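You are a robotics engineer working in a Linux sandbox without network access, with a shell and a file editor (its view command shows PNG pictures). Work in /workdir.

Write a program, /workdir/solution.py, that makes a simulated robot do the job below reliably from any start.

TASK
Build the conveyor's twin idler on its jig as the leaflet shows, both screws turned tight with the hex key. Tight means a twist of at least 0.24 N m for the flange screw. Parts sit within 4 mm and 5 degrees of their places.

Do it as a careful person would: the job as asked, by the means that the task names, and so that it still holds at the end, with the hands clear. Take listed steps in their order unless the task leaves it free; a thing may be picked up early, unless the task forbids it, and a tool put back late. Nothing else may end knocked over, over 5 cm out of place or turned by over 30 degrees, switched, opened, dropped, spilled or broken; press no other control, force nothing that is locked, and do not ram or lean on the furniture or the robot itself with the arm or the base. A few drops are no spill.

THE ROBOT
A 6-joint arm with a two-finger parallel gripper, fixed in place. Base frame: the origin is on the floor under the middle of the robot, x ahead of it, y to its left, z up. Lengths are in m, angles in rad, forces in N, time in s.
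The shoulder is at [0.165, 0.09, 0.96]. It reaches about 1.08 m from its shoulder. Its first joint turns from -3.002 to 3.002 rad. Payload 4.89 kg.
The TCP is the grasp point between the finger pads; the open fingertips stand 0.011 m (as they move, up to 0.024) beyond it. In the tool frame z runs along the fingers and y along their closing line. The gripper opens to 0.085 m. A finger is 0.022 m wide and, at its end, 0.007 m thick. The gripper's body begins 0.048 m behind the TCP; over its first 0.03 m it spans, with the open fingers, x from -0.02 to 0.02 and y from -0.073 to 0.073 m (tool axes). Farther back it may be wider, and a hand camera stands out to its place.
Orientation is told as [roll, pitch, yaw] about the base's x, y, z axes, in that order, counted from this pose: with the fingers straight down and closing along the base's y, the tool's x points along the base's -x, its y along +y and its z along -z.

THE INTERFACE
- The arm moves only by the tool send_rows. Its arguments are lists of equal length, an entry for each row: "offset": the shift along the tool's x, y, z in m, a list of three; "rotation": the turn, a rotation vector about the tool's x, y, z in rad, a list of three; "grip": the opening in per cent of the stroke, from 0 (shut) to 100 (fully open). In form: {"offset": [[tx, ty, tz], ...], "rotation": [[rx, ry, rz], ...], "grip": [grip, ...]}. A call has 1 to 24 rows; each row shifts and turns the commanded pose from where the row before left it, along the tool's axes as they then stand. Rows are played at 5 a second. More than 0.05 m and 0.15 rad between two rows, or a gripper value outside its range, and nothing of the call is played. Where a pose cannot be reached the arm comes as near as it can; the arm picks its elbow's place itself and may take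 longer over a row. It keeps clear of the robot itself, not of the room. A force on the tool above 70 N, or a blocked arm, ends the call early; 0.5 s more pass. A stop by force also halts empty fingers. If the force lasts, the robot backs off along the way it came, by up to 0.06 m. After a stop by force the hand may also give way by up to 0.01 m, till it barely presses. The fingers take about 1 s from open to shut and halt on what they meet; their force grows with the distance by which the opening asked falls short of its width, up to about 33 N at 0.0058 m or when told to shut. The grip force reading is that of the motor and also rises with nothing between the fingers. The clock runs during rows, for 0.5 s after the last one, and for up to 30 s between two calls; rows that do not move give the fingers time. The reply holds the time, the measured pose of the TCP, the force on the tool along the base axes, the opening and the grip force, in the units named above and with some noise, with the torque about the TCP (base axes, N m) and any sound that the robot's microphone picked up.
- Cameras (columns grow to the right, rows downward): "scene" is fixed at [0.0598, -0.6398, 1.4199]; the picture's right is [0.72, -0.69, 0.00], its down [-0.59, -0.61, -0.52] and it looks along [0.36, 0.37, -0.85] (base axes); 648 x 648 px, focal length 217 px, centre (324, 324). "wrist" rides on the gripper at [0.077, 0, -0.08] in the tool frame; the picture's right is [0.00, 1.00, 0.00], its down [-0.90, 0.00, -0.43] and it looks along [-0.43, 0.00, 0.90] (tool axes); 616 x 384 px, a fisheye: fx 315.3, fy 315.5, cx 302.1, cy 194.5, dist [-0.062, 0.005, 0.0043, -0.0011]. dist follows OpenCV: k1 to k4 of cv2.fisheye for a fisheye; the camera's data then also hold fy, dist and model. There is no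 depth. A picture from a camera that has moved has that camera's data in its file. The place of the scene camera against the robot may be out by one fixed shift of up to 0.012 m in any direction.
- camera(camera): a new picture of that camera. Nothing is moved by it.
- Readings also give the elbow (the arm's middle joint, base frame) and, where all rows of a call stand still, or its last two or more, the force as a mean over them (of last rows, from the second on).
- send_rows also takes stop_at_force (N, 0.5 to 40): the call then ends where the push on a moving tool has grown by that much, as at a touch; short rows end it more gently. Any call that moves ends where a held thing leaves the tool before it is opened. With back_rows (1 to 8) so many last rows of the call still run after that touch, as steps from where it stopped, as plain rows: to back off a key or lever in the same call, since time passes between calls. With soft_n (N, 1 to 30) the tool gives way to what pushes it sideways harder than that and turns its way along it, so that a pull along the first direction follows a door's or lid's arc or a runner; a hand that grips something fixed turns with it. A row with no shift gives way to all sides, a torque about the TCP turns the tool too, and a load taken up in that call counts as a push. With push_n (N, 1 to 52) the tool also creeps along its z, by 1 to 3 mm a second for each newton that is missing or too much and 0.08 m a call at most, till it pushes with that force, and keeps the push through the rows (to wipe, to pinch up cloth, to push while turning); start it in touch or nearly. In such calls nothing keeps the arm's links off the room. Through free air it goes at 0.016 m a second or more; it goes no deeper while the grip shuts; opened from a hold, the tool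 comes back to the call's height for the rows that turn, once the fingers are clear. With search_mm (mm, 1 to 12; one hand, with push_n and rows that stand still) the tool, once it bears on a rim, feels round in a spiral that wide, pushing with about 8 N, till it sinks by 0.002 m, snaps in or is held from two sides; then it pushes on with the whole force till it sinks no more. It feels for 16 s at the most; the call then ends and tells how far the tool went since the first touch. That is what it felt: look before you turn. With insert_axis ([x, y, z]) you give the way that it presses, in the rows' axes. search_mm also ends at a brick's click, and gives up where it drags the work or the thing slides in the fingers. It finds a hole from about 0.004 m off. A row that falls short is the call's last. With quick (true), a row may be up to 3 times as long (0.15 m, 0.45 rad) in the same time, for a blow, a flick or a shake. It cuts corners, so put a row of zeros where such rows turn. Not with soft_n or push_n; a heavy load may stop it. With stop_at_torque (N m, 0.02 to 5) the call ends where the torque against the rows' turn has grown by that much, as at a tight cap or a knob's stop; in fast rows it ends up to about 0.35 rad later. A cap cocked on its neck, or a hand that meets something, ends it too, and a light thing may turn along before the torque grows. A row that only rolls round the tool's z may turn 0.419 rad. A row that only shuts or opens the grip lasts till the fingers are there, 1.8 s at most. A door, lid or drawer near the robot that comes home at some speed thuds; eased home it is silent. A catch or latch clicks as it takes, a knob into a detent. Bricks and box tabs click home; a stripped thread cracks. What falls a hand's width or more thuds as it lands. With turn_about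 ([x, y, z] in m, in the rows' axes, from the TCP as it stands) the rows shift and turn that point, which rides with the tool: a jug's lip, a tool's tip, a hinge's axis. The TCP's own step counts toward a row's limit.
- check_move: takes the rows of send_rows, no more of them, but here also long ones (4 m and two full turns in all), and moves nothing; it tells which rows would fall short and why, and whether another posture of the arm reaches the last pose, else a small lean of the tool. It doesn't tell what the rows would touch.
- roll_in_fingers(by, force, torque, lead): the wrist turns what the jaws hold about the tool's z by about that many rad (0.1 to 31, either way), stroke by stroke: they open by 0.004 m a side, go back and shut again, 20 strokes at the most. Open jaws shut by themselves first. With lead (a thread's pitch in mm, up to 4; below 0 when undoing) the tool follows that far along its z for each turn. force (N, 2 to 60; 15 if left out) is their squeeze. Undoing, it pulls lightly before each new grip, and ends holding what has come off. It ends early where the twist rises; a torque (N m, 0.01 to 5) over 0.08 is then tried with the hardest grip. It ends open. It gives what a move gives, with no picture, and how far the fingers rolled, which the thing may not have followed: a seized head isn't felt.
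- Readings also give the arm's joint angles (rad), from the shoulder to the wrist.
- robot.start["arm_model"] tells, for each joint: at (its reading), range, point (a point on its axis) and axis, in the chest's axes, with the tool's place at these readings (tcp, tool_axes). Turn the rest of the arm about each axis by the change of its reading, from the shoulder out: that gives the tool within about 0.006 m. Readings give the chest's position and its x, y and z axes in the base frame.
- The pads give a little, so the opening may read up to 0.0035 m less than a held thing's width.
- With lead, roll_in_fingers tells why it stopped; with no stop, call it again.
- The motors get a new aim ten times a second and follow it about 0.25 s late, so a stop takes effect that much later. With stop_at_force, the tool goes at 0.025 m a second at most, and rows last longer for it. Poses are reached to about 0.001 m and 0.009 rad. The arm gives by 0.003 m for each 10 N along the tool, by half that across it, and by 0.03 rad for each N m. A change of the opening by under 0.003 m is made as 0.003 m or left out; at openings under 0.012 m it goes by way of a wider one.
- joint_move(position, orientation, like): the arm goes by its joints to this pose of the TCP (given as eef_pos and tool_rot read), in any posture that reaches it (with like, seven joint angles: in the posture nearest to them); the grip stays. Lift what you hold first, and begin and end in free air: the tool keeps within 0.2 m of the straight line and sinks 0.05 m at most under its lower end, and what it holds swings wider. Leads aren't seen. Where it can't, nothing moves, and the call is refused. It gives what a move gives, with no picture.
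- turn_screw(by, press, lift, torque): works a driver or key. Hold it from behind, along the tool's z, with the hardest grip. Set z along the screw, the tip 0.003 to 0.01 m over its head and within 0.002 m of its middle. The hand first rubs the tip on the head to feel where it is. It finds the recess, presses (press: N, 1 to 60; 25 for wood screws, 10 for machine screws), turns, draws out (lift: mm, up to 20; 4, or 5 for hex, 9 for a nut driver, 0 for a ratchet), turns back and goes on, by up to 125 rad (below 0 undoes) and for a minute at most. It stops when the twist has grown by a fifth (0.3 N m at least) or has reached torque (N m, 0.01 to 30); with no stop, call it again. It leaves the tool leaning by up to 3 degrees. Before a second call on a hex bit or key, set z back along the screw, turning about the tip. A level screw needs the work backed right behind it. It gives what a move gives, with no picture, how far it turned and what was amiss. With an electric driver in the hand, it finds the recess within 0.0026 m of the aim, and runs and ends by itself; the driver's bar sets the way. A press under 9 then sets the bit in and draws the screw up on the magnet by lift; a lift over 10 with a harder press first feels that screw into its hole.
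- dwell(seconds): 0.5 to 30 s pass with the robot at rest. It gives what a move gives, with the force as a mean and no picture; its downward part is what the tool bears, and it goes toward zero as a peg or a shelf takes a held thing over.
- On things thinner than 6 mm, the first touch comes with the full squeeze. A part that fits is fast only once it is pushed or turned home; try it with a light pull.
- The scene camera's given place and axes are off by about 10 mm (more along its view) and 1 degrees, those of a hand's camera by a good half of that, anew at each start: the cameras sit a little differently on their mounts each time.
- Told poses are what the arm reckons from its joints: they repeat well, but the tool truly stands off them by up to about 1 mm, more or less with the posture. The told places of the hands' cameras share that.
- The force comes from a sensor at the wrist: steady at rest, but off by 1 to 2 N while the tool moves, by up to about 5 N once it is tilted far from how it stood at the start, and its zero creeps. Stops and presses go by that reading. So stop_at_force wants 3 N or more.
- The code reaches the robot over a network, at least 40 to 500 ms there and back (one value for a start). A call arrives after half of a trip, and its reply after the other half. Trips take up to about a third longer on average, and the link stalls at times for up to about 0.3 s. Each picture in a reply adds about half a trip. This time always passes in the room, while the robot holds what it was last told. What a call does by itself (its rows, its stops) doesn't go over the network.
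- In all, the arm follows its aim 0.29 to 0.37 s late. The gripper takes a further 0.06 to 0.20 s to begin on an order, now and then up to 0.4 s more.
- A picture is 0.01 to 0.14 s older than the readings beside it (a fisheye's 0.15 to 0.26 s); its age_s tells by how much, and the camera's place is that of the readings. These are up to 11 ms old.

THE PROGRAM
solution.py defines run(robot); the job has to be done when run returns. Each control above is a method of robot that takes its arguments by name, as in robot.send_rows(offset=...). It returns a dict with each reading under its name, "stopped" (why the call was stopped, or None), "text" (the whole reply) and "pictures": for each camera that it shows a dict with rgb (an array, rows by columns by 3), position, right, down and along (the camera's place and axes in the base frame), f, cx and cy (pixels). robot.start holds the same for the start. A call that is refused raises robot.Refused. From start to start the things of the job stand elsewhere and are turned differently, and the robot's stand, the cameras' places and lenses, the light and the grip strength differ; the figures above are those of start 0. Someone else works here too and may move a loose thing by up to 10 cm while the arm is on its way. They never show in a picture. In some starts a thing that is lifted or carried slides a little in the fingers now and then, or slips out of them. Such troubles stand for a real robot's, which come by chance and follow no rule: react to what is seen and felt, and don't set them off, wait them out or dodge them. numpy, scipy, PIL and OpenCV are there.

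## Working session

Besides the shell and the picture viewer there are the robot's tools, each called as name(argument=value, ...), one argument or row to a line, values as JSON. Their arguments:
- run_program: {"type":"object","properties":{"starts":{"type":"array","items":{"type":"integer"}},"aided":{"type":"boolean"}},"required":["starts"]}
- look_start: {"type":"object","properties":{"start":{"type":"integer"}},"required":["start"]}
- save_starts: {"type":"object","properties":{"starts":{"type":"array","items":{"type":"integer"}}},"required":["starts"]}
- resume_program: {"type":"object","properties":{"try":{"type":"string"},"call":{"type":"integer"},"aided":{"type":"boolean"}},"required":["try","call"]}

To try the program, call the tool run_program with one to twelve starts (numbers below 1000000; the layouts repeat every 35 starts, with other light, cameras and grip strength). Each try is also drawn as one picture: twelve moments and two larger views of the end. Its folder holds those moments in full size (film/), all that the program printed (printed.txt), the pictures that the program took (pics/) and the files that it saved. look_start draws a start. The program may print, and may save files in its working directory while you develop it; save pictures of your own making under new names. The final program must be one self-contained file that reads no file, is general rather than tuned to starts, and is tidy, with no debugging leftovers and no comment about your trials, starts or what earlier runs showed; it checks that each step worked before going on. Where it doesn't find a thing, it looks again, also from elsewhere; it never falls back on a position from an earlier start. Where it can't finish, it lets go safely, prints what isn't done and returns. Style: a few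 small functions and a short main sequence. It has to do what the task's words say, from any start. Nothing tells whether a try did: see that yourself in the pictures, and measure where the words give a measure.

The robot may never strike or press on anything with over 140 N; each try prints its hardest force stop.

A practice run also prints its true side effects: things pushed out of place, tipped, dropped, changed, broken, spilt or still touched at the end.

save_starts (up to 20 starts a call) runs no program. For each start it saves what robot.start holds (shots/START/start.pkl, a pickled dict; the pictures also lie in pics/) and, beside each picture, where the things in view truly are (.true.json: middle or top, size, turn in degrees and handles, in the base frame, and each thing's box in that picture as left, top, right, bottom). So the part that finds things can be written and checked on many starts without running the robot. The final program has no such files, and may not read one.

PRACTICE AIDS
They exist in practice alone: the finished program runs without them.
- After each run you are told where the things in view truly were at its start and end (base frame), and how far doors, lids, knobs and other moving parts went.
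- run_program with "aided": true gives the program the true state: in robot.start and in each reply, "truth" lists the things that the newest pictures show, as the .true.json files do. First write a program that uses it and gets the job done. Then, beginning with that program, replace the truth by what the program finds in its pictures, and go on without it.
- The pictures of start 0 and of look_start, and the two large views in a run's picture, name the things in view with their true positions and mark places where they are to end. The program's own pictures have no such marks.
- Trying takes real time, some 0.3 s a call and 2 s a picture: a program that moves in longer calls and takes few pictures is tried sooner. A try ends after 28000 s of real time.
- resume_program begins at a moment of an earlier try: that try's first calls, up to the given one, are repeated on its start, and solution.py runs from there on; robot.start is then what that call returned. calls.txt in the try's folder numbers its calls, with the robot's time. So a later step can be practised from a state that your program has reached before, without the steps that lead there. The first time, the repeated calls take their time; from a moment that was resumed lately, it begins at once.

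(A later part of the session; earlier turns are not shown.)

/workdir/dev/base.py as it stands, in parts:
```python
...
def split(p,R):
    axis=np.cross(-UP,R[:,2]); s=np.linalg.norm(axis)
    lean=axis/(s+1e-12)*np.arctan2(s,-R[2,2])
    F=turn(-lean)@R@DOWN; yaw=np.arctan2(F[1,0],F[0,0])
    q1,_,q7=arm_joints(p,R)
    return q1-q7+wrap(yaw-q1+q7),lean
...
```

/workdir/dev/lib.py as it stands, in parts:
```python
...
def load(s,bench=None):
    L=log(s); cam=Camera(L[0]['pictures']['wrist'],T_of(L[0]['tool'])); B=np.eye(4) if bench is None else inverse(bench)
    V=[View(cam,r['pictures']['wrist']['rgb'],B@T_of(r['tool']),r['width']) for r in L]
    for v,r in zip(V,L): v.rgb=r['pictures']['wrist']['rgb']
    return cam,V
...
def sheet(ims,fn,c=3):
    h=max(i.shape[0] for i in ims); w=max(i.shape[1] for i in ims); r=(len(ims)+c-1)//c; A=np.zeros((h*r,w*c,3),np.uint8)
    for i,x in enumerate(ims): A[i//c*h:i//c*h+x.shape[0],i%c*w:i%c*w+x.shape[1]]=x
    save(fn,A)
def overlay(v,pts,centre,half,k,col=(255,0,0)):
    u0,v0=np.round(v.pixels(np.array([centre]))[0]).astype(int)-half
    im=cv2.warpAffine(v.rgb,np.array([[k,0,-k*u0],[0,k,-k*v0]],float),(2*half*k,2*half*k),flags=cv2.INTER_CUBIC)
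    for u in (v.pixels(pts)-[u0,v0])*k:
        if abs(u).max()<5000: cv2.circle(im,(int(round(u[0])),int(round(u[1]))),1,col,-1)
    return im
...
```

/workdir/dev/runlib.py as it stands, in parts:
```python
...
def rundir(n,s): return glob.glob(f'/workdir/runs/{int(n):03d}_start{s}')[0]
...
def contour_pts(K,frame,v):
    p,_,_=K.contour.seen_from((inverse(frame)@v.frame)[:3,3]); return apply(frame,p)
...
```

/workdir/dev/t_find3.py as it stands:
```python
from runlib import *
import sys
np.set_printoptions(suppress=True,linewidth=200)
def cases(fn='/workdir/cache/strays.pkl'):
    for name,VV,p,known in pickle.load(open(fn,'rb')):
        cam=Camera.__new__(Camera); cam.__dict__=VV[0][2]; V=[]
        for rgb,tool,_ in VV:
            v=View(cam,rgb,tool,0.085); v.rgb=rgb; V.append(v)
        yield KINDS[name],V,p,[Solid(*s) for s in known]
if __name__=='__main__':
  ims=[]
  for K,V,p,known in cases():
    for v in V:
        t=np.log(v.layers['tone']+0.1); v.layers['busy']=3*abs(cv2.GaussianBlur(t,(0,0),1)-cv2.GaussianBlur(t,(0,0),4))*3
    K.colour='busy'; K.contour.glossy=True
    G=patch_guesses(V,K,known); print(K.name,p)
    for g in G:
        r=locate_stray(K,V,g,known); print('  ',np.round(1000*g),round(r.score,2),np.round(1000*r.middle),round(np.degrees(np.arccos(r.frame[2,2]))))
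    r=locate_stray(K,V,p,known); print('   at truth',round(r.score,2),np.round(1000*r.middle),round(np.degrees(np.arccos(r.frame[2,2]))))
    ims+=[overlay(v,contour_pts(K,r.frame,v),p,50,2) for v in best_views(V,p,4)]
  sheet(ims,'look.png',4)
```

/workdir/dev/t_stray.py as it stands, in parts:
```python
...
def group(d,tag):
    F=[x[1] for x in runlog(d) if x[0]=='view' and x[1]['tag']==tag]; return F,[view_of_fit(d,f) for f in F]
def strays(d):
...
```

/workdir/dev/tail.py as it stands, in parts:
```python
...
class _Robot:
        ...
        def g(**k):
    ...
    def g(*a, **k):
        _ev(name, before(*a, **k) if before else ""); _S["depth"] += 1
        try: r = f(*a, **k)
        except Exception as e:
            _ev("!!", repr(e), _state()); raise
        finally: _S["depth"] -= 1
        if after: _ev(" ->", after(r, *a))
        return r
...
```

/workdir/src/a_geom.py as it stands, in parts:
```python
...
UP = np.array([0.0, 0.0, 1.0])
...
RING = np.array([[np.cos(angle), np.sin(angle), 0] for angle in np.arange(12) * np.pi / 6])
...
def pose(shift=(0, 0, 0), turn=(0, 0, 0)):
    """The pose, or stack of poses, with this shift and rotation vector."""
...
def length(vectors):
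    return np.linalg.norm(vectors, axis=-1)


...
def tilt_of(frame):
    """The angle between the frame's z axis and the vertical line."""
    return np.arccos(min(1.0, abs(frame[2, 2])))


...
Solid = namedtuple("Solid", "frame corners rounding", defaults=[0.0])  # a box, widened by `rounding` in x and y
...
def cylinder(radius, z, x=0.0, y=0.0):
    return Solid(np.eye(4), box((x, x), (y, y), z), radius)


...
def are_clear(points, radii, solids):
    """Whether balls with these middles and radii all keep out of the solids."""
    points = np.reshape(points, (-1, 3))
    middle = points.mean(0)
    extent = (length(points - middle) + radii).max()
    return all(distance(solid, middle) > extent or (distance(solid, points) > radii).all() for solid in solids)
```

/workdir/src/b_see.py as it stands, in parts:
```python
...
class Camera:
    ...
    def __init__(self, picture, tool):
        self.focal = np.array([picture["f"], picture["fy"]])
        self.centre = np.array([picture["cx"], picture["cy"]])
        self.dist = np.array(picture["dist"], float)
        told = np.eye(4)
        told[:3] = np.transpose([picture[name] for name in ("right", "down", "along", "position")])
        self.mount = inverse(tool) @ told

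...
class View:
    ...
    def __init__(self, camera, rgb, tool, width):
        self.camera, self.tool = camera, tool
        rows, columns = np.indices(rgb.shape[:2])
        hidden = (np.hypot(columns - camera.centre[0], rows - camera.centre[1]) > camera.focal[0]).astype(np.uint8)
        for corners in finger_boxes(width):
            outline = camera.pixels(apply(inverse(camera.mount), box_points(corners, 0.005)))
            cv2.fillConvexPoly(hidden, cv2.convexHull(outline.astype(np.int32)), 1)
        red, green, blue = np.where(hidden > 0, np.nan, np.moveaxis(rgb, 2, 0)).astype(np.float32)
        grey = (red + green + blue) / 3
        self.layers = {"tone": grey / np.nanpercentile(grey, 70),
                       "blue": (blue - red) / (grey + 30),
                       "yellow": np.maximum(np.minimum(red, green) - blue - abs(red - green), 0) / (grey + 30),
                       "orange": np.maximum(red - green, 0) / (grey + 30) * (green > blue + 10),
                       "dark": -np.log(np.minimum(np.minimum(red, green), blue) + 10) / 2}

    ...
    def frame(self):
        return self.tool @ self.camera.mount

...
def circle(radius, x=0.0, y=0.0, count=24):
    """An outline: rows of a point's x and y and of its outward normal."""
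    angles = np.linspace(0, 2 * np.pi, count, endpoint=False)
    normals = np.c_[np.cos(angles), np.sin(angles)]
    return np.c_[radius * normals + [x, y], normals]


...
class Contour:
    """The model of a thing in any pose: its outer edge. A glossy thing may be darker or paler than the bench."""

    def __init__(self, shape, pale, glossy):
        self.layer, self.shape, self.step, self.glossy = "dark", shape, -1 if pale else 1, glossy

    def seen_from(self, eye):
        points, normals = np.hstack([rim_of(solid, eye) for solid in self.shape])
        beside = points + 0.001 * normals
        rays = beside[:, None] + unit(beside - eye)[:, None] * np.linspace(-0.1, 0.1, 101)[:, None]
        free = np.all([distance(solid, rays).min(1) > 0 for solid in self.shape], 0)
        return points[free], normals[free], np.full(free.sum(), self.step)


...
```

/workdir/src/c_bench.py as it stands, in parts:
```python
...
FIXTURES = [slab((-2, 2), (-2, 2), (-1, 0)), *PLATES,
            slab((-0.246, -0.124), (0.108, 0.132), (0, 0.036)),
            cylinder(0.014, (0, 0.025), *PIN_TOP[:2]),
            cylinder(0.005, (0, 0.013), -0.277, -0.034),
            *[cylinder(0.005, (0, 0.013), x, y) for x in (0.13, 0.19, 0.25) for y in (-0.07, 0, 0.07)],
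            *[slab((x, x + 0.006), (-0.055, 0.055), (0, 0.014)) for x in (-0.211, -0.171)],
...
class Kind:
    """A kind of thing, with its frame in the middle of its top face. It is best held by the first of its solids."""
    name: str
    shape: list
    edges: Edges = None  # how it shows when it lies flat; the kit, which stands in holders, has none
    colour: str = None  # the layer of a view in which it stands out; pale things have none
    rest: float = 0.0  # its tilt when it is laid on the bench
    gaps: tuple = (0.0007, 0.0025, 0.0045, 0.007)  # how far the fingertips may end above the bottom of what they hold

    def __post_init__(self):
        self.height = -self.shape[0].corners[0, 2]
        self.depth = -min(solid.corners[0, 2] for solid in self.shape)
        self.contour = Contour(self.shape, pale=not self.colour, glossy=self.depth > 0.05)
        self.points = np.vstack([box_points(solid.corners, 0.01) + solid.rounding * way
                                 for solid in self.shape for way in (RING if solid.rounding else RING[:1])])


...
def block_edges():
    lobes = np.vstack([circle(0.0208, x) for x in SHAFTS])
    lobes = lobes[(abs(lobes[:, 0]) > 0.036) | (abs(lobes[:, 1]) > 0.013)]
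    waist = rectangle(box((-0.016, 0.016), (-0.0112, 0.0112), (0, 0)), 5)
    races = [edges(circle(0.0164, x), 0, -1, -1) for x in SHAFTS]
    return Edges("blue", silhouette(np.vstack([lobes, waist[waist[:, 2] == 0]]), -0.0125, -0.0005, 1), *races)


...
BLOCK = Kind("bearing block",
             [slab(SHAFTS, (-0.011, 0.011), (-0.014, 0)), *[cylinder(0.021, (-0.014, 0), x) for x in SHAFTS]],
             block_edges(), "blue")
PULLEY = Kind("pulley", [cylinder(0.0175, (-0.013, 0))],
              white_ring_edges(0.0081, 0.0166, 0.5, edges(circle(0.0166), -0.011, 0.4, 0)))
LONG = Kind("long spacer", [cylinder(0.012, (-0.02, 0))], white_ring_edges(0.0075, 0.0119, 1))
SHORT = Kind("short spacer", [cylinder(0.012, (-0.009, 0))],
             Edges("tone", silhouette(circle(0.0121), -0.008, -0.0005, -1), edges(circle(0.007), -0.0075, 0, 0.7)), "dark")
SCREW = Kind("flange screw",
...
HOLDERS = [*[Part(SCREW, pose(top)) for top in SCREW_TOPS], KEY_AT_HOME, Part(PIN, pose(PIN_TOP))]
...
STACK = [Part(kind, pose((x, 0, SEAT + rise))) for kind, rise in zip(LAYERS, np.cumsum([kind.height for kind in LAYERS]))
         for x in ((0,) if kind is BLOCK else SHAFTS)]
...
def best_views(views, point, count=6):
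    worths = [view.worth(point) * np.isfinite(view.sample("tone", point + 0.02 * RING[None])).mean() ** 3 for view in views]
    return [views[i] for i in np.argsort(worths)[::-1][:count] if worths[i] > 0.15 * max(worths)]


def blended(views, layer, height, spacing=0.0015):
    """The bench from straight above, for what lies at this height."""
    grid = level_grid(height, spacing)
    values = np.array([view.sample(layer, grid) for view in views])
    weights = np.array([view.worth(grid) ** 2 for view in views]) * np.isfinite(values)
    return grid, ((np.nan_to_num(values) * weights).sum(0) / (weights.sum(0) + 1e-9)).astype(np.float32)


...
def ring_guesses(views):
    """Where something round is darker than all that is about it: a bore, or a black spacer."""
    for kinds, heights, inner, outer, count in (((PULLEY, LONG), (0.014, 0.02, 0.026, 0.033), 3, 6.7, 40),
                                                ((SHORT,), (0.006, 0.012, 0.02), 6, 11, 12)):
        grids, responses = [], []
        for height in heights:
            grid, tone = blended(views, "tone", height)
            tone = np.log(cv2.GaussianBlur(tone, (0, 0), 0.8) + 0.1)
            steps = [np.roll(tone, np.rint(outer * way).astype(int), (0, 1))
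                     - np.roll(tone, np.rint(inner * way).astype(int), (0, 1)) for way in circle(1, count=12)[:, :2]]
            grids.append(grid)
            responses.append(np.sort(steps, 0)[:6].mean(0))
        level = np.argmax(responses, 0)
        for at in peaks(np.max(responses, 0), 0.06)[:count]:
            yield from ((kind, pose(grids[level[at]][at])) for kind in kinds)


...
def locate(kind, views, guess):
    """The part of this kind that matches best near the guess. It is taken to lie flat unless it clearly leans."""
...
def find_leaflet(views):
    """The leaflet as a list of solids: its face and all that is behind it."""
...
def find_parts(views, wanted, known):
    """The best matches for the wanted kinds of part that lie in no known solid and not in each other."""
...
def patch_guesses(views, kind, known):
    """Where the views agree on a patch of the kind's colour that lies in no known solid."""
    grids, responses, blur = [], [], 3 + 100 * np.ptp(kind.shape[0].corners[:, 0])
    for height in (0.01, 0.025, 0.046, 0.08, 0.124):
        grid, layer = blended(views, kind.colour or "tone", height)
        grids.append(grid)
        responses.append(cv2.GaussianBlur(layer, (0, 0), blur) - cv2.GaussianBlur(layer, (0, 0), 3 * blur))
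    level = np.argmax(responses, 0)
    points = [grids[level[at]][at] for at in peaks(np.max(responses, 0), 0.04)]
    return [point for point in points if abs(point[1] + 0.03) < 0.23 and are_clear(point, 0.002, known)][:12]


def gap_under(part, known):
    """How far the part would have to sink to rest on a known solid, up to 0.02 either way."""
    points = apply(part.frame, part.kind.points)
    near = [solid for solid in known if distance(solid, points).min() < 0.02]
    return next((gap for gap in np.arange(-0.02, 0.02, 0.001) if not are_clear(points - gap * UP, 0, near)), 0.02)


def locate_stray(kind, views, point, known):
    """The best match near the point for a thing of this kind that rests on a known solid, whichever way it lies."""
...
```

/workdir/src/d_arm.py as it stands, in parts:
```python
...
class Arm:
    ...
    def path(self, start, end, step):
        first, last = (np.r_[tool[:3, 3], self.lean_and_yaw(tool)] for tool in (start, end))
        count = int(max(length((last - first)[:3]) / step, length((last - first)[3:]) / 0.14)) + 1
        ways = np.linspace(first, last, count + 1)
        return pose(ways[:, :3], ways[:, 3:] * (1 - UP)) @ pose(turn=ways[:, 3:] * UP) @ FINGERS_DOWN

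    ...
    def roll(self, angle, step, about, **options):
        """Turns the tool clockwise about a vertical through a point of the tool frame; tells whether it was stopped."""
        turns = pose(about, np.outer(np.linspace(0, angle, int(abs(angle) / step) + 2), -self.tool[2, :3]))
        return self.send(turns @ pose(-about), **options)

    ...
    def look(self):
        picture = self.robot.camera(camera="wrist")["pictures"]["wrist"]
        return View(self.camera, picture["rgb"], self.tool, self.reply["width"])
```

run_program(
  starts=[19,20,21,22],
  aided=true,
)

```text
start 19: the program crashed; ended at 193 s after 123 calls; force stops 0; side effects: none; picture: runs/024_start19/film.png
truly, at the start (base frame, m): bearing block middle [0.306, -0.494, 0.733], turned -152.0 degrees; belt pulley middle [0.706, -0.517, 0.726], turned -105.0 degrees; belt pulley middle [0.447, -0.51, 0.732], turned 93.0 degrees; short spacer middle [0.485, -0.63, 0.73], turned -85.0 degrees; short spacer middle [0.593, -0.675, 0.724], turned 155.0 degrees; belt pulley middle [0.596, -0.563, 0.732], turned -92.0 degrees; belt pulley middle [0.706, -0.67, 0.726], turned 83.0 degrees; long spacer middle [0.4, -0.363, 0.73], turned -25.0 degrees; long spacer middle [0.526, -0.676, 0.73], turned -66.0 degrees; belt pulley middle [0.555, -0.394, 0.726], turned 111.0 degrees; belt pulley middle [0.169, -0.615, 0.73], turned 147.0 degrees; bearing block middle [0.294, -0.617, 0.73], turned 49.0 degrees; guard pin middle [0.49, -0.403, 0.774], turned -180.0 degrees; flange screw middle [0.235, -0.418, 0.754], turned -180.0 degrees; flange screw middle [0.195, -0.418, 0.754], turned -180.0 degrees; t-handle hex key middle [0.145, -0.418, 0.776], turned -90.0 degrees
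truly, at the end (base frame, m): bearing block middle [0.306, -0.494, 0.733], turned -152.0 degrees; belt pulley middle [0.706, -0.517, 0.726], turned -105.0 degrees; short spacer middle [0.498, -0.627, 0.73], turned -83.0 degrees; short spacer middle [0.593, -0.675, 0.724], turned 155.0 degrees; belt pulley middle [0.596, -0.563, 0.732], turned -92.0 degrees; belt pulley middle [0.706, -0.67, 0.726], turned 83.0 degrees; long spacer middle [0.4, -0.363, 0.73], turned -25.0 degrees; long spacer middle [0.526, -0.676, 0.73], turned -66.0 degrees; belt pulley middle [0.579, -0.4, 0.737], turned -173.0 degrees; belt pulley middle [0.169, -0.615, 0.73], turned 147.0 degrees; bearing block middle [0.294, -0.617, 0.73], turned 49.0 degrees; guard pin middle [0.49, -0.403, 0.774], turned -180.0 degrees; flange screw middle [0.235, -0.418, 0.754], turned -180.0 degrees; flange screw middle [0.195, -0.418, 0.754], turned -180.0 degrees; leaflet middle [0.452, -0.838, 0.853], turned -171.0 degrees; t-handle hex key middle [0.145, -0.418, 0.776], turned -90.0 degrees
Traceback (most recent call last):
  File "solution.py", line 1357, in run
    try: _run(r)
         ~~~~^^^
  File "solution.py", line 1386, in _run
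    pick(cell, [p for p in cell.loose if p.kind is kind and p not in done]); done.append(_stand(cell, rng))
    ~~~~^^^^^^^^^^^^^^^^^^^^^^^^^^^^^^^^^^^^^^^^^^^^^^^^^^^^^^^^^^^^^^^^^^^
  File "solution.py", line 1313, in g
    try: r = f(*a, **k)
             ~^^^^^^^^^
  File "solution.py", line 1058, in pick
    arm, grasp = cell.arm, reach_for(cell, parts)
                           ~~~~~~~~~^^^^^^^^^^^^^
  File "solution.py", line 1313, in g
    try: r = f(*a, **k)
             ~^^^^^^^^^
  File "solution.py", line 1038, in reach_for
    cell.travel(lifted(grasp))
    ~~~~~~~~~~~^^^^^^^^^^^^^^^
  File "solution.py", line 815, in travel
    self.follow(self.route(target))
    ~~~~~~~~~~~^^^^^^^^^^^^^^^^^^^^
  File "solution.py", line 822, in follow
    self.arm.move(stop, step)
    ~~~~~~~~~~~~~^^^^^^^^^^^^
  File "solution.py", line 691, in move
    if self.send(np.vstack([poses, poses[-1:]])):
       ~~~~~~~~~^^^^^^^^^^^^^^^^^^^^^^^^^^^^^^^^
  File "solution.py", line 682, in send
    self.reply = self.robot.send_rows(**self.rows(poses[first:first + 25]), **options)
                 ~~~~~~~~~~~~~~~~~~~~^^^^^^^^^^^^^^^^^^^^^^^^^^^^^^^^^^^^^^^^^^^^^^^^^
  File "solution.py", line 1284, in g
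    r = f(**k)
Refused: row 1 steps farther than a row can; nothing moved

start 20: the program ran to its end; ended at 392 s after 278 calls; force stops 0; side effects: none; picture: runs/024_start20/film.png
truly, at the start (base frame, m): bearing block middle [0.535, -0.469, 0.73], turned 165.0 degrees; belt pulley middle [0.652, -0.674, 0.726], turned -101.0 degrees; belt pulley middle [0.512, -0.666, 0.726], turned -73.0 degrees; short spacer middle [0.529, -0.608, 0.724], turned 164.0 degrees; short spacer middle [0.764, -0.553, 0.728], turned -10.0 degrees; belt pulley middle [0.346, -0.54, 0.732], turned -53.0 degrees; belt pulley middle [0.682, -0.401, 0.726], turned 161.0 degrees; long spacer middle [0.792, -0.438, 0.73], turned 49.0 degrees; long spacer middle [0.455, -0.639, 0.73], turned -64.0 degrees; belt pulley middle [0.626, -0.552, 0.732], turned -14.0 degrees; belt pulley middle [0.426, -0.404, 0.726], turned 12.0 degrees; bearing block middle [0.132, -0.515, 0.73], turned 146.0 degrees; guard pin middle [0.59, -0.403, 0.774], turned -180.0 degrees; flange screw middle [0.335, -0.418, 0.754], turned -180.0 degrees; flange screw middle [0.295, -0.418, 0.754], turned -180.0 degrees; t-handle hex key middle [0.245, -0.418, 0.776], turned -90.0 degrees
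truly, at the end (base frame, m): bearing block middle [0.535, -0.469, 0.73], turned 165.0 degrees; belt pulley middle [0.652, -0.674, 0.726], turned -101.0 degrees; belt pulley middle [0.512, -0.666, 0.726], turned -73.0 degrees; short spacer middle [0.529, -0.608, 0.724], turned 164.0 degrees; short spacer middle [0.496, -0.58, 0.738], turned -173.0 degrees; belt pulley middle [0.697, -0.395, 0.737], turned -62.0 degrees; belt pulley middle [0.215, -0.581, 0.743], turned 76.0 degrees; long spacer middle [0.792, -0.438, 0.73], turned 49.0 degrees; long spacer middle [0.455, -0.639, 0.73], turned -64.0 degrees; belt pulley middle [0.575, -0.668, 0.737], turned -76.0 degrees; belt pulley middle [0.427, -0.406, 0.726], turned 5.0 degrees; bearing block middle [0.132, -0.515, 0.73], turned 146.0 degrees; guard pin middle [0.59, -0.403, 0.774], turned -180.0 degrees; flange screw middle [0.335, -0.418, 0.754], turned -180.0 degrees; flange screw middle [0.295, -0.418, 0.754], turned -180.0 degrees; t-handle hex key middle [0.245, -0.418, 0.776], turned -90.0 degrees

start 21: the program crashed; ended at 333 s after 213 calls; force stops 0; side effects: none; picture: runs/024_start21/film.png
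truly, at the start (base frame, m): bearing block middle [0.187, -0.655, 0.741], turned -180.0 degrees; belt pulley middle [0.68, -0.583, 0.726], turned -108.0 degrees; belt pulley middle [0.533, -0.752, 0.732], turned 85.0 degrees; short spacer middle [0.354, -0.793, 0.724], turned 143.0 degrees; short spacer middle [0.416, -0.543, 0.724], turned -155.0 degrees; belt pulley middle [0.336, -0.582, 0.726], turned 66.0 degrees; belt pulley middle [0.644, -0.83, 0.726], turned -151.0 degrees; long spacer middle [0.5, -0.84, 0.73], turned 20.0 degrees; long spacer middle [0.41, -0.834, 0.73], turned -61.0 degrees; belt pulley middle [0.4, -0.646, 0.732], turned -151.0 degrees; belt pulley middle [0.074, -0.659, 0.732], turned -69.0 degrees; bearing block middle [0.247, -0.752, 0.735], turned -51.0 degrees; guard pin middle [0.49, -0.553, 0.774], turned -180.0 degrees; flange screw middle [0.235, -0.568, 0.754], turned -180.0 degrees; flange screw middle [0.195, -0.568, 0.754], turned -180.0 degrees; t-handle hex key middle [0.145, -0.568, 0.776], turned -90.0 degrees
truly, at the end (base frame, m): 
Traceback (most recent call last):
  File "solution.py", line 1357, in run
    try: _run(r)
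         ~~~~^^^
  File "solution.py", line 1393, in _run
    c, t = min(T, key=lambda x: length(x[0] - p.middle)); _ev("STOOD", nm, _mm(c), t["tilt"])
           ~~~^^^^^^^^^^^^^^^^^^^^^^^^^^^^^^^^^^^^^^^^^^
ValueError: min() iterable argument is empty

start 22: the program crashed; ended at 120 s after 78 calls; force stops 0; side effects: ir pulley4b is still touched; picture: runs/024_start22/film.png
truly, at the start (base frame, m): bearing block middle [0.323, -0.653, 0.739], turned -52.0 degrees; belt pulley middle [0.755, -0.479, 0.726], turned -145.0 degrees; belt pulley middle [0.801, -0.632, 0.726], turned -60.0 degrees; short spacer middle [0.583, -0.791, 0.724], turned -2.0 degrees; short spacer middle [0.625, -0.742, 0.729], turned -12.0 degrees; belt pulley middle [0.648, -0.679, 0.732], turned -117.0 degrees; belt pulley middle [0.526, -0.688, 0.731], turned 62.0 degrees; long spacer middle [0.763, -0.694, 0.733], turned -16.0 degrees; long spacer middle [0.388, -0.767, 0.73], turned -2.0 degrees; belt pulley middle [0.497, -0.532, 0.726], turned -61.0 degrees; belt pulley middle [0.202, -0.744, 0.726], turned 151.0 degrees; bearing block middle [0.403, -0.508, 0.727], turned 88.0 degrees; guard pin middle [0.59, -0.503, 0.774], turned -180.0 degrees; flange screw middle [0.335, -0.518, 0.754], turned -180.0 degrees; flange screw middle [0.295, -0.518, 0.754], turned -180.0 degrees; t-handle hex key middle [0.245, -0.518, 0.776], turned -90.0 degrees
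truly, at the end (base frame, m): bearing block middle [0.323, -0.653, 0.739], turned -52.0 degrees; belt pulley middle [0.755, -0.479, 0.726], turned -145.0 degrees; belt pulley middle [0.801, -0.632, 0.726], turned -60.0 degrees; short spacer middle [0.583, -0.791, 0.724], turned -2.0 degrees; short spacer middle [0.625, -0.742, 0.729], turned -12.0 degrees; belt pulley middle [0.648, -0.679, 0.732], turned -117.0 degrees; belt pulley middle [0.526, -0.688, 0.731], turned 62.0 degrees; long spacer middle [0.763, -0.694, 0.733], turned -16.0 degrees; long spacer middle [0.388, -0.767, 0.73], turned -2.0 degrees; belt pulley middle [0.497, -0.532, 0.726], turned -61.0 degrees; belt pulley middle [0.202, -0.745, 0.781], turned 151.0 degrees; bearing block middle [0.403, -0.508, 0.727], turned 88.0 degrees; guard pin middle [0.59, -0.503, 0.774], turned -180.0 degrees; flange screw middle [0.335, -0.518, 0.754], turned -180.0 degrees; flange screw middle [0.295, -0.518, 0.754], turned -180.0 degrees; t-handle hex key middle [0.245, -0.518, 0.776], turned -90.0 degrees
Traceback (most recent call last):
  File "solution.py", line 1357, in run
    try: _run(r)
         ~~~~^^^
  File "solution.py", line 1386, in _run
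    pick(cell, [p for p in cell.loose if p.kind is kind and p not in done]); done.append(_stand(cell, rng))
                                                                                         ~~~~~~^^^^^^^^^^^
  File "solution.py", line 1379, in _stand
    cell.travel(raised(tool, 0.025)); cell.arm.feel(raised(tool, -0.004), force=3); let_go(cell); cell.loose.append(part); return part
    ~~~~~~~~~~~^^^^^^^^^^^^^^^^^^^^^
  File "solution.py", line 815, in travel
    self.follow(self.route(target))
    ~~~~~~~~~~~^^^^^^^^^^^^^^^^^^^^
  File "solution.py", line 822, in follow
    self.arm.move(stop, step)
    ~~~~~~~~~~~~~^^^^^^^^^^^^
  File "solution.py", line 691, in move
    if self.send(np.vstack([poses, poses[-1:]])):
       ~~~~~~~~~^^^^^^^^^^^^^^^^^^^^^^^^^^^^^^^^
  File "solution.py", line 682, in send
    self.reply = self.robot.send_rows(**self.rows(poses[first:first + 25]), **options)
                 ~~~~~~~~~~~~~~~~~~~~^^^^^^^^^^^^^^^^^^^^^^^^^^^^^^^^^^^^^^^^^^^^^^^^^
  File "solution.py", line 1284, in g
    r = f(**k)
Refused: row 1 steps farther than a row can; nothing moved
```

```bash
cd /workdir && sed -i 's|length((last - first)\[3:\]) / 0.14)) + 1|length((last - first)[3:]) / 0.12)) + 1|' src/d_arm.py && grep -n "/ 0.12" src/d_arm.py && grep -v "TRUE" runs/024_start21/events.txt | grep -v "^ *File\|^    [a-z~^]" | tail -16 | cut -c1-170; grep STOOD runs/024_start20/events.txt
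```

```text
79:        count = int(max(length((last - first)[:3]) / step, length((last - first)[3:]) / 0.12)) + 1
  209.2 #123    fit pic20 score 0.87 shift[-0.4  0.5 -0.5] tilt 52>52
  209.2 #123    -> pulley at [305.3 105.7   7.9] tilt 0 pitch 52 slack 12 w 35
  217.8 #129  skip the arm was stopped: stopped in row 2: the held thing left the tool; the commanded pose is now the measured one
  217.8 #129  let_go pulley at [304.7 105.   70. ] tcp[316.4 114.   80.1] F[-2.0, -1.6, 0.4] w0.0
  220.8 #131  pick 
  220.8 #131   reach_for 
  225.9 #136    fit pic21 score 0.86 shift[-0.1  0.4 -0.1] tilt 52>52
  225.9 #136    -> pulley at [157.8 -64.1  13.2] tilt 0 pitch 52 slack 15 w 35
  245.8 #145  let_go pulley at [146.2 -48.4  23.4] tcp[153.3 -39.1  37.8] F[-0.7, -2.1, 0.9] w33.6
  249.0 #147  survey 
  331.9 #211  Traceback (most recent call last):
         ~~~~^^^
           ~~~^^^^^^^^^^^^^^^^^^^^^^^^^^^^^^^^^^^^^^^^^^
ValueError: min() iterable argument is empty

  331.9 #211  END
  294.9 #205  STOOD belt pulley [-259.9  -43.4   22.6] 90
  313.3 #220  STOOD belt pulley [ 100.1 -130.4   16.6] 90
  336.2 #237  STOOD short spacer [ 21.1 -42.4  17.6] 90
  367.1 #258  STOOD belt pulley [222.1 142.6  16.6] 90
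```

```bash
cd /workdir && grep -E "skip|let_go|-> (pul|short)" runs/024_start21/events.txt | cut -c1-140; python3 - <<'E'
import pickle,numpy as np
L=pickle.load(open('/workdir/runs/024_start21/log.pkl','rb'))
V=[x[1] for x in L if x[0]=='view' and x[1]['tag']=='survey']; print(len(V),[len(v['truth'] or []) for v in V])
C=[x for x in L if x[0]=='call'][147:]; print([x[1][:5] for x in C][:30]); print(C[0][3].get('text','')[:600])
E
```

```text
  116.9 #70    -> pulley at [-301.4   29.4   11.5] tilt 19 pitch 52 slack 15 w 35
  137.4 #79  let_go pulley at [-71.9  95.9  16.5] tcp[-61.7  94.1  27.7] F[-1.0, -2.2, 1.7] w33.1
  149.2 #87    -> pulley at [25.1 42.2 13.1] tilt 0 pitch 52 slack 15 w 35
  168.0 #97  let_go pulley at [-286.    23.6   23.3] tcp[-283.2   13.4   37.7] F[-1.2, -2.6, 1.3] w34.5
  178.6 #105    -> short spacer at [ 41.3 144.7   4.4] tilt 0 pitch 52 slack 12 w 24
  199.6 #115  let_go short spacer at [215.2  36.9  20.7] tcp[219.5  53.3  32.3] F[-1.0, -0.8, 1.1] w24.4
  209.2 #123    -> pulley at [305.3 105.7   7.9] tilt 0 pitch 52 slack 12 w 35
  217.8 #129  skip the arm was stopped: stopped in row 2: the held thing left the tool; the commanded pose is now the measured one
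  217.8 #129  let_go pulley at [304.7 105.   70. ] tcp[316.4 114.   80.1] F[-2.0, -1.6, 0.4] w0.0
  225.9 #136    -> pulley at [157.8 -64.1  13.2] tilt 0 pitch 52 slack 15 w 35
  245.8 #145  let_go pulley at [146.2 -48.4  23.4] tcp[153.3 -39.1  37.8] F[-0.7, -2.1, 0.9] w33.6
15 [0, 0, 0, 0, 0, 0, 0, 0, 0, 0, 0, 0, 0, 0, 0]
['check', 'send_', 'send_', 'send_', 'send_', 'camer', 'check', 'send_', 'send_', 'camer', 'check', 'send_', 'send_', 'camer', 'check', 'send_', 'send_', 'send_', 'camer', 'check', 'send_', 'send_', 'camer', 'check', 'send_', 'send_', 'camer', 'check', 'send_', 'send_']
every row is in reach
```

```bash
cd /workdir && python3 - <<'E'
import cv2,glob,numpy as np,os
F=sorted(glob.glob('runs/024_start21/pics/*_wrist.png'),key=lambda f:int(os.path.basename(f).split('_')[0]))
cv2.imwrite('pics/look.png',np.hstack([cv2.resize(cv2.imread(F[i]),None,fx=0.7,fy=0.7) for i in (-10,-8,-6)]))
import pickle
L=pickle.load(open('runs/024_start21/log.pkl','rb')); print([len(x[1]['truth'] or []) for x in L if x[0]=='view'])
E
```

```text
[15, 16, 16, 16, 16, 15, 16, 16, 16, 16, 16, 16, 16, 16, 16, 16, 16, 16, 16, 0, 0, 0, 0, 0, 0, 0, 0, 0, 0, 0, 0, 0, 0, 0, 0, 0]
```

View /workdir/pics/look.png

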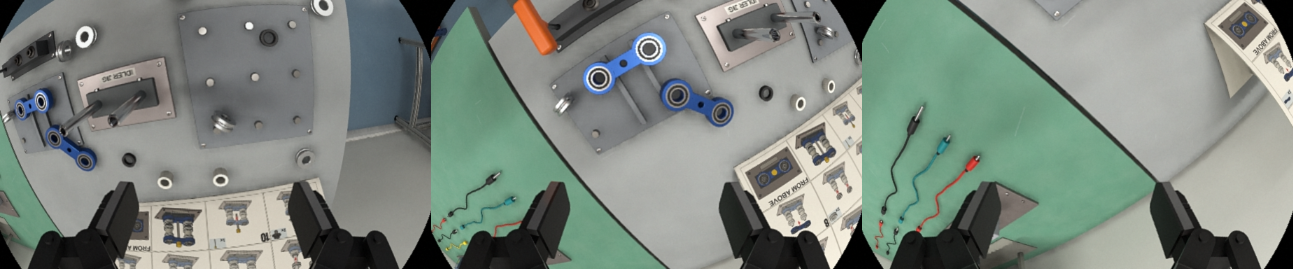

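```bash
cd /workdir && cat > dev/t_find5.py <<'E'
from t_find3 import *
import t_stray, os
def busy(V):
    for v in V:
        t=np.log(v.layers['tone']+0.1); v.layers['busy']=cv2.GaussianBlur(9*abs(cv2.GaussianBlur(t,(0,0),1)-cv2.GaussianBlur(t,(0,0),3)),(0,0),1)
    return V
def data():
    K,V,p,known=next(cases()); out=[(V,known,[(p,None)])]
    for s,P in ((20,None),(21,[(-0.2835,0.029,0.0226),(0.150,-0.0435,0.0226),(-0.067,0.095,0.0166)])):
        d=rundir(24,s); _,S=t_stray.group(d,'survey'); fn=f'/workdir/cache/known24_{s}.pkl'
        if not os.path.exists(fn):
            known=FIXTURES+find_leaflet(S)+[x for p in HOLDERS for x in p.solids]; known+=[x for p in find_parts(S,[p.kind for p in STACK],known) for x in p.solids]
            pickle.dump([tuple(x) for x in known],open(fn,'wb'))
        known=[Solid(*x) for x in pickle.load(open(fn,'rb'))]
        out.append((S,known,[(np.array(p),None) for p in P] if P else [(p,V) for K,p,t,V in t_stray.strays(d) if K is PULLEY]))
    return out
tl=lambda q:round(np.degrees(np.arccos(q.frame[2,2])))
if __name__=='__main__':
  D=data(); K=PULLEY; ims=[]
  for name,layer,gl in (('glossy','dark',True),('busy','busy',False)):
    K.contour.layer,K.contour.glossy,K.contour.step=layer,gl,1; print(name)
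    for S,known,T in D:
        busy(S)
        for p,V in T:
            q=locate_stray(K,S,p+[0.003,-0.003,0.002],known); line=f'  far {q.score:.2f} {np.round(1000*(q.middle-p))} {tl(q)}'
            if V: r=locate_stray(K,busy(V),q.middle,known); line+=f' | close {r.score:.2f} {np.round(1000*(r.middle-p),1)} {tl(r)}'; ims+=[overlay(v,contour_pts(K,r.frame,v),p,50,2) for v in V[:2]]
            print(line)
  sheet(ims,'look.png',6)
E
cd dev && OMP_NUM_THREADS=1 python3 t_find5.py
```

```text
glossy
  far 0.37 [3. 1. 1.] 74
  far 0.42 [1. 1. 1.] 91 | close 0.33 [-0.2  0.7 -1.8] 88
  far 0.36 [0. 0. 0.] 90 | close 0.34 [-1.4  0.2 -1.1] 83
  far 0.39 [-0. -0. -1.] 90 | close 0.38 [-0.3 -0.2 -0.8] 90
  far 0.40 [-3.  1.  0.] 90
  far 0.33 [-9. -8. -0.] 89
  far 0.35 [-2.  2.  7.] 111
busy
  far 0.47 [0. 4. 2.] 94
  far 0.47 [-4.  9.  3.] 82 | close 0.59 [0.3 1.7 2.9] 96
  far 0.50 [ 0.  0. -2.] 90 | close 0.48 [-1.4  0.3  3. ] 93
  far 0.57 [-3.  1.  2.] 91 | close 0.51 [-1.1  0.9  0.5] 84
  far 0.51 [ 1.  2. -1.] 91
  far 0.48 [-12.  -8.   3.] 90
  far 0.48 [-13.  -0.   0.] 96
```

View /workdir/pics/look.png

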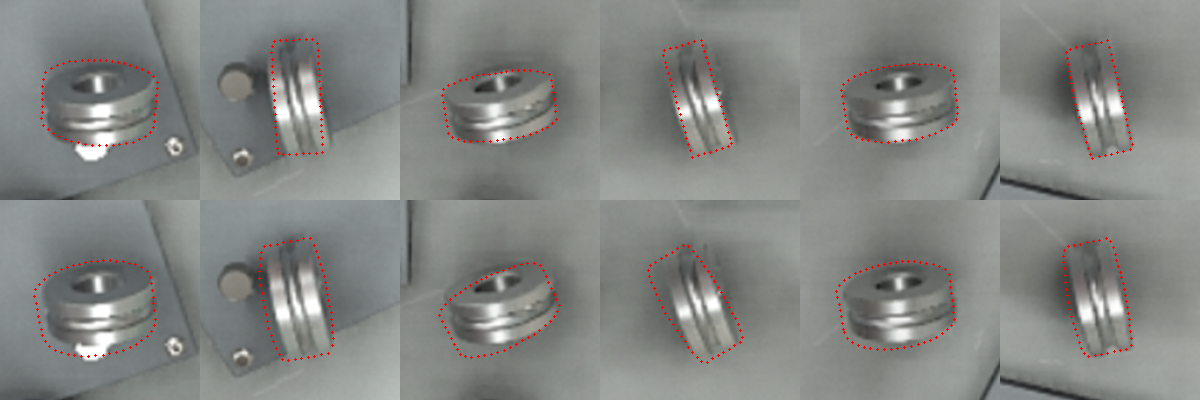

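```bash
cd /workdir && cat > dev/ed.py <<'E'
def sub(fn,a,b):
    fn='/workdir/src/'+fn; s=open(fn).read(); assert s.count(a)==1,(fn,a,s.count(a)); open(fn,'w').write(s.replace(a,b))
E
cd dev && python3 - <<'E'
from ed import sub
sub('b_see.py','''        self.layers = {"tone": grey / np.nanpercentile(grey, 70),
''','''        sharp, soft = (cv2.GaussianBlur(np.log(grey + 15), (0, 0), blur) for blur in (1, 3))
        self.layers = {"tone": grey / np.nanpercentile(grey, 70),
                       "glint": 9 * abs(sharp - soft),
''')
sub('b_see.py','''    def __init__(self, shape, pale, glossy):
        self.layer, self.shape, self.step, self.glossy = "dark", shape, -1 if pale else 1, glossy
''','''    def __init__(self, layer, shape, glossy):
        self.layer, self.shape, self.glossy = layer, shape, glossy
''')
sub('b_see.py','np.full(free.sum(), self.step)','np.ones(free.sum())')
sub('c_bench.py','''    edges: Edges = None  # how it shows when it lies flat; the kit, which stands in holders, has none
    colour: str = None  # the layer of a view in which it stands out; pale things have none
''','''    colour: str  # the layer of a view in which it stands out
    edges: Edges = None  # how it shows when it lies flat; the kit, which stands in holders, has none
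''')
sub('c_bench.py','''        self.contour = Contour(self.shape, pale=not self.colour, glossy=self.depth > 0.05)
''','''        self.contour = Contour("tone" if self.colour in ("tone", "glint") else "dark", self.shape,
                               glossy=self.colour in ("glint", "orange", "yellow"))
''')
sub('c_bench.py','''             block_edges(), "blue")''','''             "blue", block_edges())''')
sub('c_bench.py','''[cylinder(0.0175, (-0.013, 0))],''','''[cylinder(0.0175, (-0.013, 0))], "glint",''')
sub('c_bench.py','''[cylinder(0.012, (-0.02, 0))], white''','''[cylinder(0.012, (-0.02, 0))], "tone", white''')
sub('c_bench.py','''[cylinder(0.012, (-0.009, 0))],''','''[cylinder(0.012, (-0.009, 0))], "dark",''')
sub('c_bench.py','''-0.0075, 0, 0.7)), "dark")''','''-0.0075, 0, 0.7)))''')
for c in ('dark','orange','yellow'): sub('c_bench.py',f'colour="{c}"',f'"{c}"')
sub('c_bench.py','kind.colour or "tone", height','kind.colour, height')
sub('c_bench.py','''    return [point for point in points if abs(point[1] + 0.03) < 0.23 and are_clear(point, 0.002, known)][:12]''',
'''    return [point for point in points if abs(point[1] + 0.03) < 0.23 and are_clear(point, 0.002, known)
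            and not are_clear(point - 0.02 * UP, 0.02, known)][:12]''')
sub('c_bench.py','''that lies in no known solid."""
    grids''','''that lies on a known solid and not in one."""
    grids''')
E
cat > t_find6.py <<'E'
from t_find5 import *
def report(K,S,known,P):
    G=[locate_stray(K,S,g,known) for g in patch_guesses(S,K,known)]
    print(K.name,'true',len(P),' '.join(('*' if min(length(q.middle-p) for p in P)<0.016 else '')+f'{q.score:.2f}' for q in G), [np.round(1000*q.middle).astype(int).tolist() for q in G if q.score>0.35 and min(length(q.middle-p) for p in P)>0.016])
    return G
if sys.argv[1]=='0':
  for S,known,T in data():
    G=report(PULLEY,S,known,[p for p,_ in T])
    for p,V in T:
        if V: r=locate_stray(PULLEY,V,p+0.003,known); print(f'    close {r.score:.2f} {np.round(1000*(r.middle-p),1)} {tl(r)}')
else:
  for K,S,p,known in list(cases())[1:]: report(K,S,known,[p])
  D=data(); report(SHORT,D[1][0],D[1][1],[np.array([0.021,-0.042,0.0176])]); report(SHORT,D[2][0],D[2][1],[np.array([0.215,0.037,0.018])])
E
(OMP_NUM_THREADS=1 python3 t_find6.py 0 > /tmp/d0.txt 2>&1 & OMP_NUM_THREADS=1 python3 t_find6.py 1 > /tmp/d1.txt 2>&1; wait; cat /tmp/d0.txt /tmp/d1.txt)
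```

```text
pulley true 1 0.30 0.30 0.33 0.30 0.27 0.26 0.29 0.31 0.32 0.28 0.29 0.28 []
pulley true 3 0.22 0.31 0.18 0.32 0.27 0.43 0.24 0.27 0.44 0.18 0.25 0.27 [[15, -44, 17], [-25, -2, 128]]
    close 0.46 [ 2.   0.2 -0.2] 97
    close 0.42 [-2.   0.1 -1. ] 80
    close 0.49 [-0.3 -0.1 -0.8] 90
pulley true 3 0.38 0.09 0.14 0.47 0.30 0.37 0.20 0.26 0.27 0.26 0.29 0.25 [[124, -152, 34], [-55, 2, 122], [-224, 35, 28]]
long spacer true 1 *0.55 0.10 0.02 0.30 0.30 0.21 0.35 -0.08 0.21 0.18 0.07 0.04 [[18, 32, 11]]
long spacer true 1 *0.58 0.10 0.28 0.17 0.18 0.29 0.20 0.25 -0.09 0.27 0.26 0.29 []
short spacer true 1 *0.76 0.18 0.21 0.39 0.38 0.08 0.36 0.21 0.40 0.34 0.37 0.10 [[-315, 3, 31], [95, 59, 30], [-113, -204, 46], [-357, -104, 10], [27, 79, 24]]
short spacer true 1 0.27 0.10 0.09 0.23 0.06 0.46 0.12 0.26 0.20 0.25 0.27 0.34 [[215, 52, 10]]
```

```bash
cd /workdir/dev && cat > t_find7.py <<'E'
from t_find5 import *
ims=[]
for S,known,T in data():
    grid,layer=blended(S,'glint',0.025); im=np.repeat(np.clip(layer*150,0,255).astype(np.uint8)[...,None],3,2)
    for p,_ in T: cv2.circle(im,tuple(np.rint((p[:2]-grid[0,0,:2])/0.0015).astype(int).tolist()),18,(255,0,0),1)
    ims.append(im[::-1][30:-60,60:])
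P=np.array([0.215,0.05,0.012]); ims.append(np.hstack([overlay(v,P[None],P,40,3) for v in best_views(S,P,2)]))
sheet(ims,'look.png',2)
E
OMP_NUM_THREADS=1 python3 t_find7.py
```

```text
(no output)
```

View /workdir/pics/look.png

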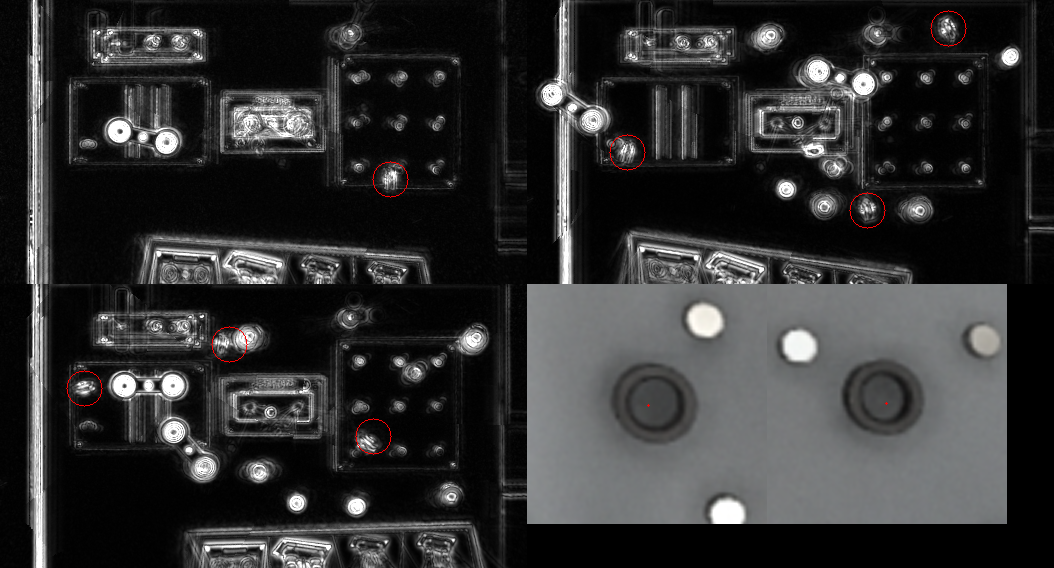

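```bash
cd /workdir/dev && python3 - <<'E'
from ed import sub
sub('c_bench.py','''    grids, responses, blur = [], [], 3 + 100 * np.ptp(kind.shape[0].corners[:, 0])
''','''    grids, responses, size = [], [], length(kind.points - kind.points.mean(0)).max() / 0.0015
''')
sub('c_bench.py','''        grids.append(grid)
        responses.append(cv2.GaussianBlur(layer, (0, 0), blur) - cv2.GaussianBlur(layer, (0, 0), 3 * blur))
''','''        layer = cv2.GaussianBlur(layer, (0, 0), 3 + 100 * np.ptp(kind.shape[0].corners[:, 0]))
        around = [np.roll(layer, np.rint((size + 4) * way[:2]).astype(int), (0, 1)) for way in RING]
        grids.append(grid)
        responses.append(layer - np.sort(around, 0)[-2])
''')
sub('c_bench.py','''known)][:12]''','''known)][:16]''')
E
(OMP_NUM_THREADS=1 python3 t_find6.py 0 > /tmp/d0.txt 2>&1 & OMP_NUM_THREADS=1 python3 t_find6.py 1 > /tmp/d1.txt 2>&1; wait; cat /tmp/d0.txt /tmp/d1.txt | grep -v close); cat > t_x.py <<'E'
from t_find5 import *
S,known,_=data()[2]; known=FIXTURES+find_leaflet(S)+[x for p in HOLDERS for x in p.solids]
print([(p.kind.name[:3],np.round(1000*p.middle).astype(int).tolist(),round(p.score,2)) for p in find_parts(S,[p.kind for p in STACK],known) if p.kind is not BLOCK])
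for z in (0.012,0.015,0.02): q=locate(SHORT,S,pose((0.215,0.052,z))); print(q.score,q.middle)
print([(np.round(1000*g[:3,3])) for k,g in ring_guesses(S) if k is SHORT])
E
OMP_NUM_THREADS=1 python3 t_x.py
```

```text
pulley true 1 0.38 *0.44 0.31 0.51 0.38 0.35 0.05 0.15 0.34 0.33 0.29 0.42 0.29 0.44 0.43 0.15 [[-233, -10, 29], [-168, -27, 41], [40, 3, 126], [69, -206, 57], [-205, 94, 107], [-3, 9, 46]]
pulley true 3 0.12 0.33 0.33 0.28 *0.50 0.45 *0.45 *0.46 0.22 0.33 0.01 0.43 0.31 0.21 0.38 0.27 [[-25, -2, 128], [-312, 2, 20], [-173, 118, 58]]
pulley true 3 0.30 0.09 0.44 0.42 *0.42 *0.51 0.31 0.05 0.28 0.30 0.28 0.22 0.46 0.25 0.16 0.39 [[-226, 34, 26], [-45, 14, 128], [33, -19, 124], [0, 30, 24]]
long spacer true 1 *0.55 0.23 0.34 0.35 0.20 0.14 0.01 0.27 0.12 0.21 -0.16 0.21 0.27 0.12 0.11 -0.19 [[19, 32, 10]]
long spacer true 1 *0.58 0.05 0.05 0.23 0.19 0.23 0.02 0.15 0.23 -0.04 0.20 0.25 -0.08 0.04 -0.13 0.24 []
short spacer true 1 *0.76 0.19 0.24 0.38 0.36 0.11 0.20 0.17 -0.05 0.17 0.23 -0.09 0.34 0.19 0.28 -0.13 [[-315, 3, 31], [95, 59, 29]]
short spacer true 1 0.25 0.39 0.17 0.22 -0.17 0.18 0.26 0.33 0.14 -0.01 -0.13 0.15 0.07 0.12 -0.04 0.27 [[215, 52, 11]]
[('lon', [125, -152, 11], np.float64(0.82)), ('lon', [35, -146, 11], np.float64(0.81)), ('pul', [-38, 106, 6], np.float64(0.76)), ('pul', [304, 101, 7], np.float64(0.74)), ('sho', [-21, -105, 5], np.float64(0.74)), ('sho', [214, 52, 11], np.float64(0.64)), ('pul', [269, -142, 7], np.float64(0.62))]
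0.6442663572696182 [0.21447802 0.05194718 0.01067022]
0.6443336081835604 [0.21447859 0.05193876 0.01068008]
0.6442970041610989 [0.21448106 0.05194372 0.01066704]
[array([ -21., -103.,    6.]), array([214.,  51.,   6.]), array([-249.,  117.,   20.]), array([-104.,  -99.,   20.]), array([43., -6., 12.]), array([-117.,  120.,   12.]), array([-128.,  123.,   12.]), array([114., 134.,   6.]), array([  15., -216.,   20.]), array([  36., -277.,   20.]), array([136., -48.,   6.]), array([  64., -229.,   20.])]
```

```bash
cd /workdir/dev && cat > t_find6.py <<'E'
from t_find5 import *
def report(K,S,known,P):
    G=[locate_stray(K,S,g,known) for g in patch_guesses(S,K,known)]
    print(K.name,'true',len(P))
    for q in sorted(G,key=lambda q:-q.score)[:6]:
        r=locate(K,S,q.frame) if tilt_of(q.frame)<0.5 else None
        print('  ','*' if min(length(q.middle-p) for p in P)<0.016 else ' ',f'{q.score:.2f}',np.round(1000*q.middle).astype(int),tl(q),round(1000*gap_under(q,known)),r and (round(r.score,2),are_clear(r.middle,0.002,known)))
D=data()
for S,known,T in (D[:2] if sys.argv[1]=='0' else D[2:]): report(PULLEY,S,known,[p for p,_ in T])
E
(OMP_NUM_THREADS=1 python3 t_find6.py 0 > /tmp/d0.txt 2>&1 & OMP_NUM_THREADS=1 python3 t_find6.py 1 > /tmp/d1.txt 2>&1; wait; cat /tmp/d0.txt /tmp/d1.txt | sed 's/np.float64//')
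```

```text
pulley true 1
     0.51 [-168  -27   41] 110 -5 None
   * 0.44 [178 -79  23] 74 -3 None
     0.44 [-205   94  107] 99 -4 None
     0.43 [-3  9 46] 107 -4 None
     0.42 [  69 -206   57] 64 -1 None
     0.38 [ 40   3 126] 92 -5 None
pulley true 3
   * 0.50 [222 142  16] 90 -1 None
   * 0.46 [ 101 -131   16] 90 -1 None
   * 0.45 [-264  -42   24] 72 -2 None
     0.45 [-25  -2 128] 112 -2 None
     0.43 [-312    2   20] 23 -10 ((0.72), False)
     0.38 [-173  118   58] 74 -3 None
pulley true 3
   * 0.50 [-286   30   23] 90 0 None
     0.47 [ 33 -19 125] 95 2 None
     0.44 [-56   1 127] 81 3 None
     0.42 [13 33 23] 115 -7 None
   * 0.42 [140 -52  23] 90 0 None
     0.38 [-225   34   27] 92 -18 None
```

```bash
cd /workdir/dev && python3 - <<'E'
from ed import sub
sub('c_bench.py','''    for height in (0.01, 0.025, 0.046, 0.08, 0.124):
''','''    for height in (0.01, 0.022) if kind.edges else (0.01, 0.025, 0.046, 0.08, 0.124):
''')
sub('c_bench.py','''known)][:16]''','''known)][:12]''')
E
(OMP_NUM_THREADS=1 python3 t_find6.py 0 > /tmp/d0.txt 2>&1 & OMP_NUM_THREADS=1 python3 t_find6.py 1 > /tmp/d1.txt 2>&1; wait; cat /tmp/d0.txt /tmp/d1.txt | sed 's/np.float64//'); ls ../runs | tr '\n' ' ' | cut -c1-900; grep -l "close" ../runs/01*/log.pkl 2>/dev/null | head
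```

```text
pulley true 1
   * 0.45 [178 -80  23] 74 -1 None
     0.45 [-537    6   22] 113 4 None
     0.33 [-118  123   17] 97 -7 None
     0.28 [-364 -203   14] 98 -3 None
     0.27 [-364  173   12] 89 -5 None
     0.27 [-293   47   21] 87 -2 None
pulley true 3
   * 0.50 [222 142  16] 90 -1 None
   * 0.46 [ 101 -130   16] 90 -1 None
   * 0.45 [-264  -42   23] 73 -1 None
     0.43 [-312    2   20] 23 -10 ((0.72), False)
     0.41 [-252  121   17] 98 -7 None
     0.37 [-338  203   12] 71 -6 None
pulley true 3
   * 0.51 [-286   30   23] 90 1 None
     0.46 [-539    2   16] 81 -1 None
   * 0.42 [140 -52  23] 90 0 None
     0.41 [29 34 20] 101 -4 None
   * 0.40 [-81  97  14] 74 -3 None
     0.30 [-346  188   19] 128 2 None
002_start1 004_start18 005_start18 006_start18 007_start18 008_start18 009_start18 010_start18 011_start18 012_start0 012_start1 012_start10 012_start11 012_start2 012_start3 012_start4 012_start5 012_start6 012_start7 012_start8 012_start9 013_start12 013_start13 013_start14 013_start15 013_start16 013_start17 013_start18 013_start19 013_start20 013_start21 013_start22 013_start23 014_start24 014_start25 014_start26 014_start27 014_start28 014_start29 014_start30 014_start31 014_start32 014_start33 014_start34 015_start18 015_start53 016_start3 017_start3 018_start18 019_start0 019_start1 019_start2 019_start3 019_start4 019_start5 019_start6 019_start7 020_start0 020_start11 020_start14 020_start2 020_start21 020_start8 021_start0 021_start11 021_start14 021_start2 021_start21 021_start8 022_start10 022_start11 022_start12 022_start13 022_start8 022_start9 023_start14 023_start15 023_s
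```

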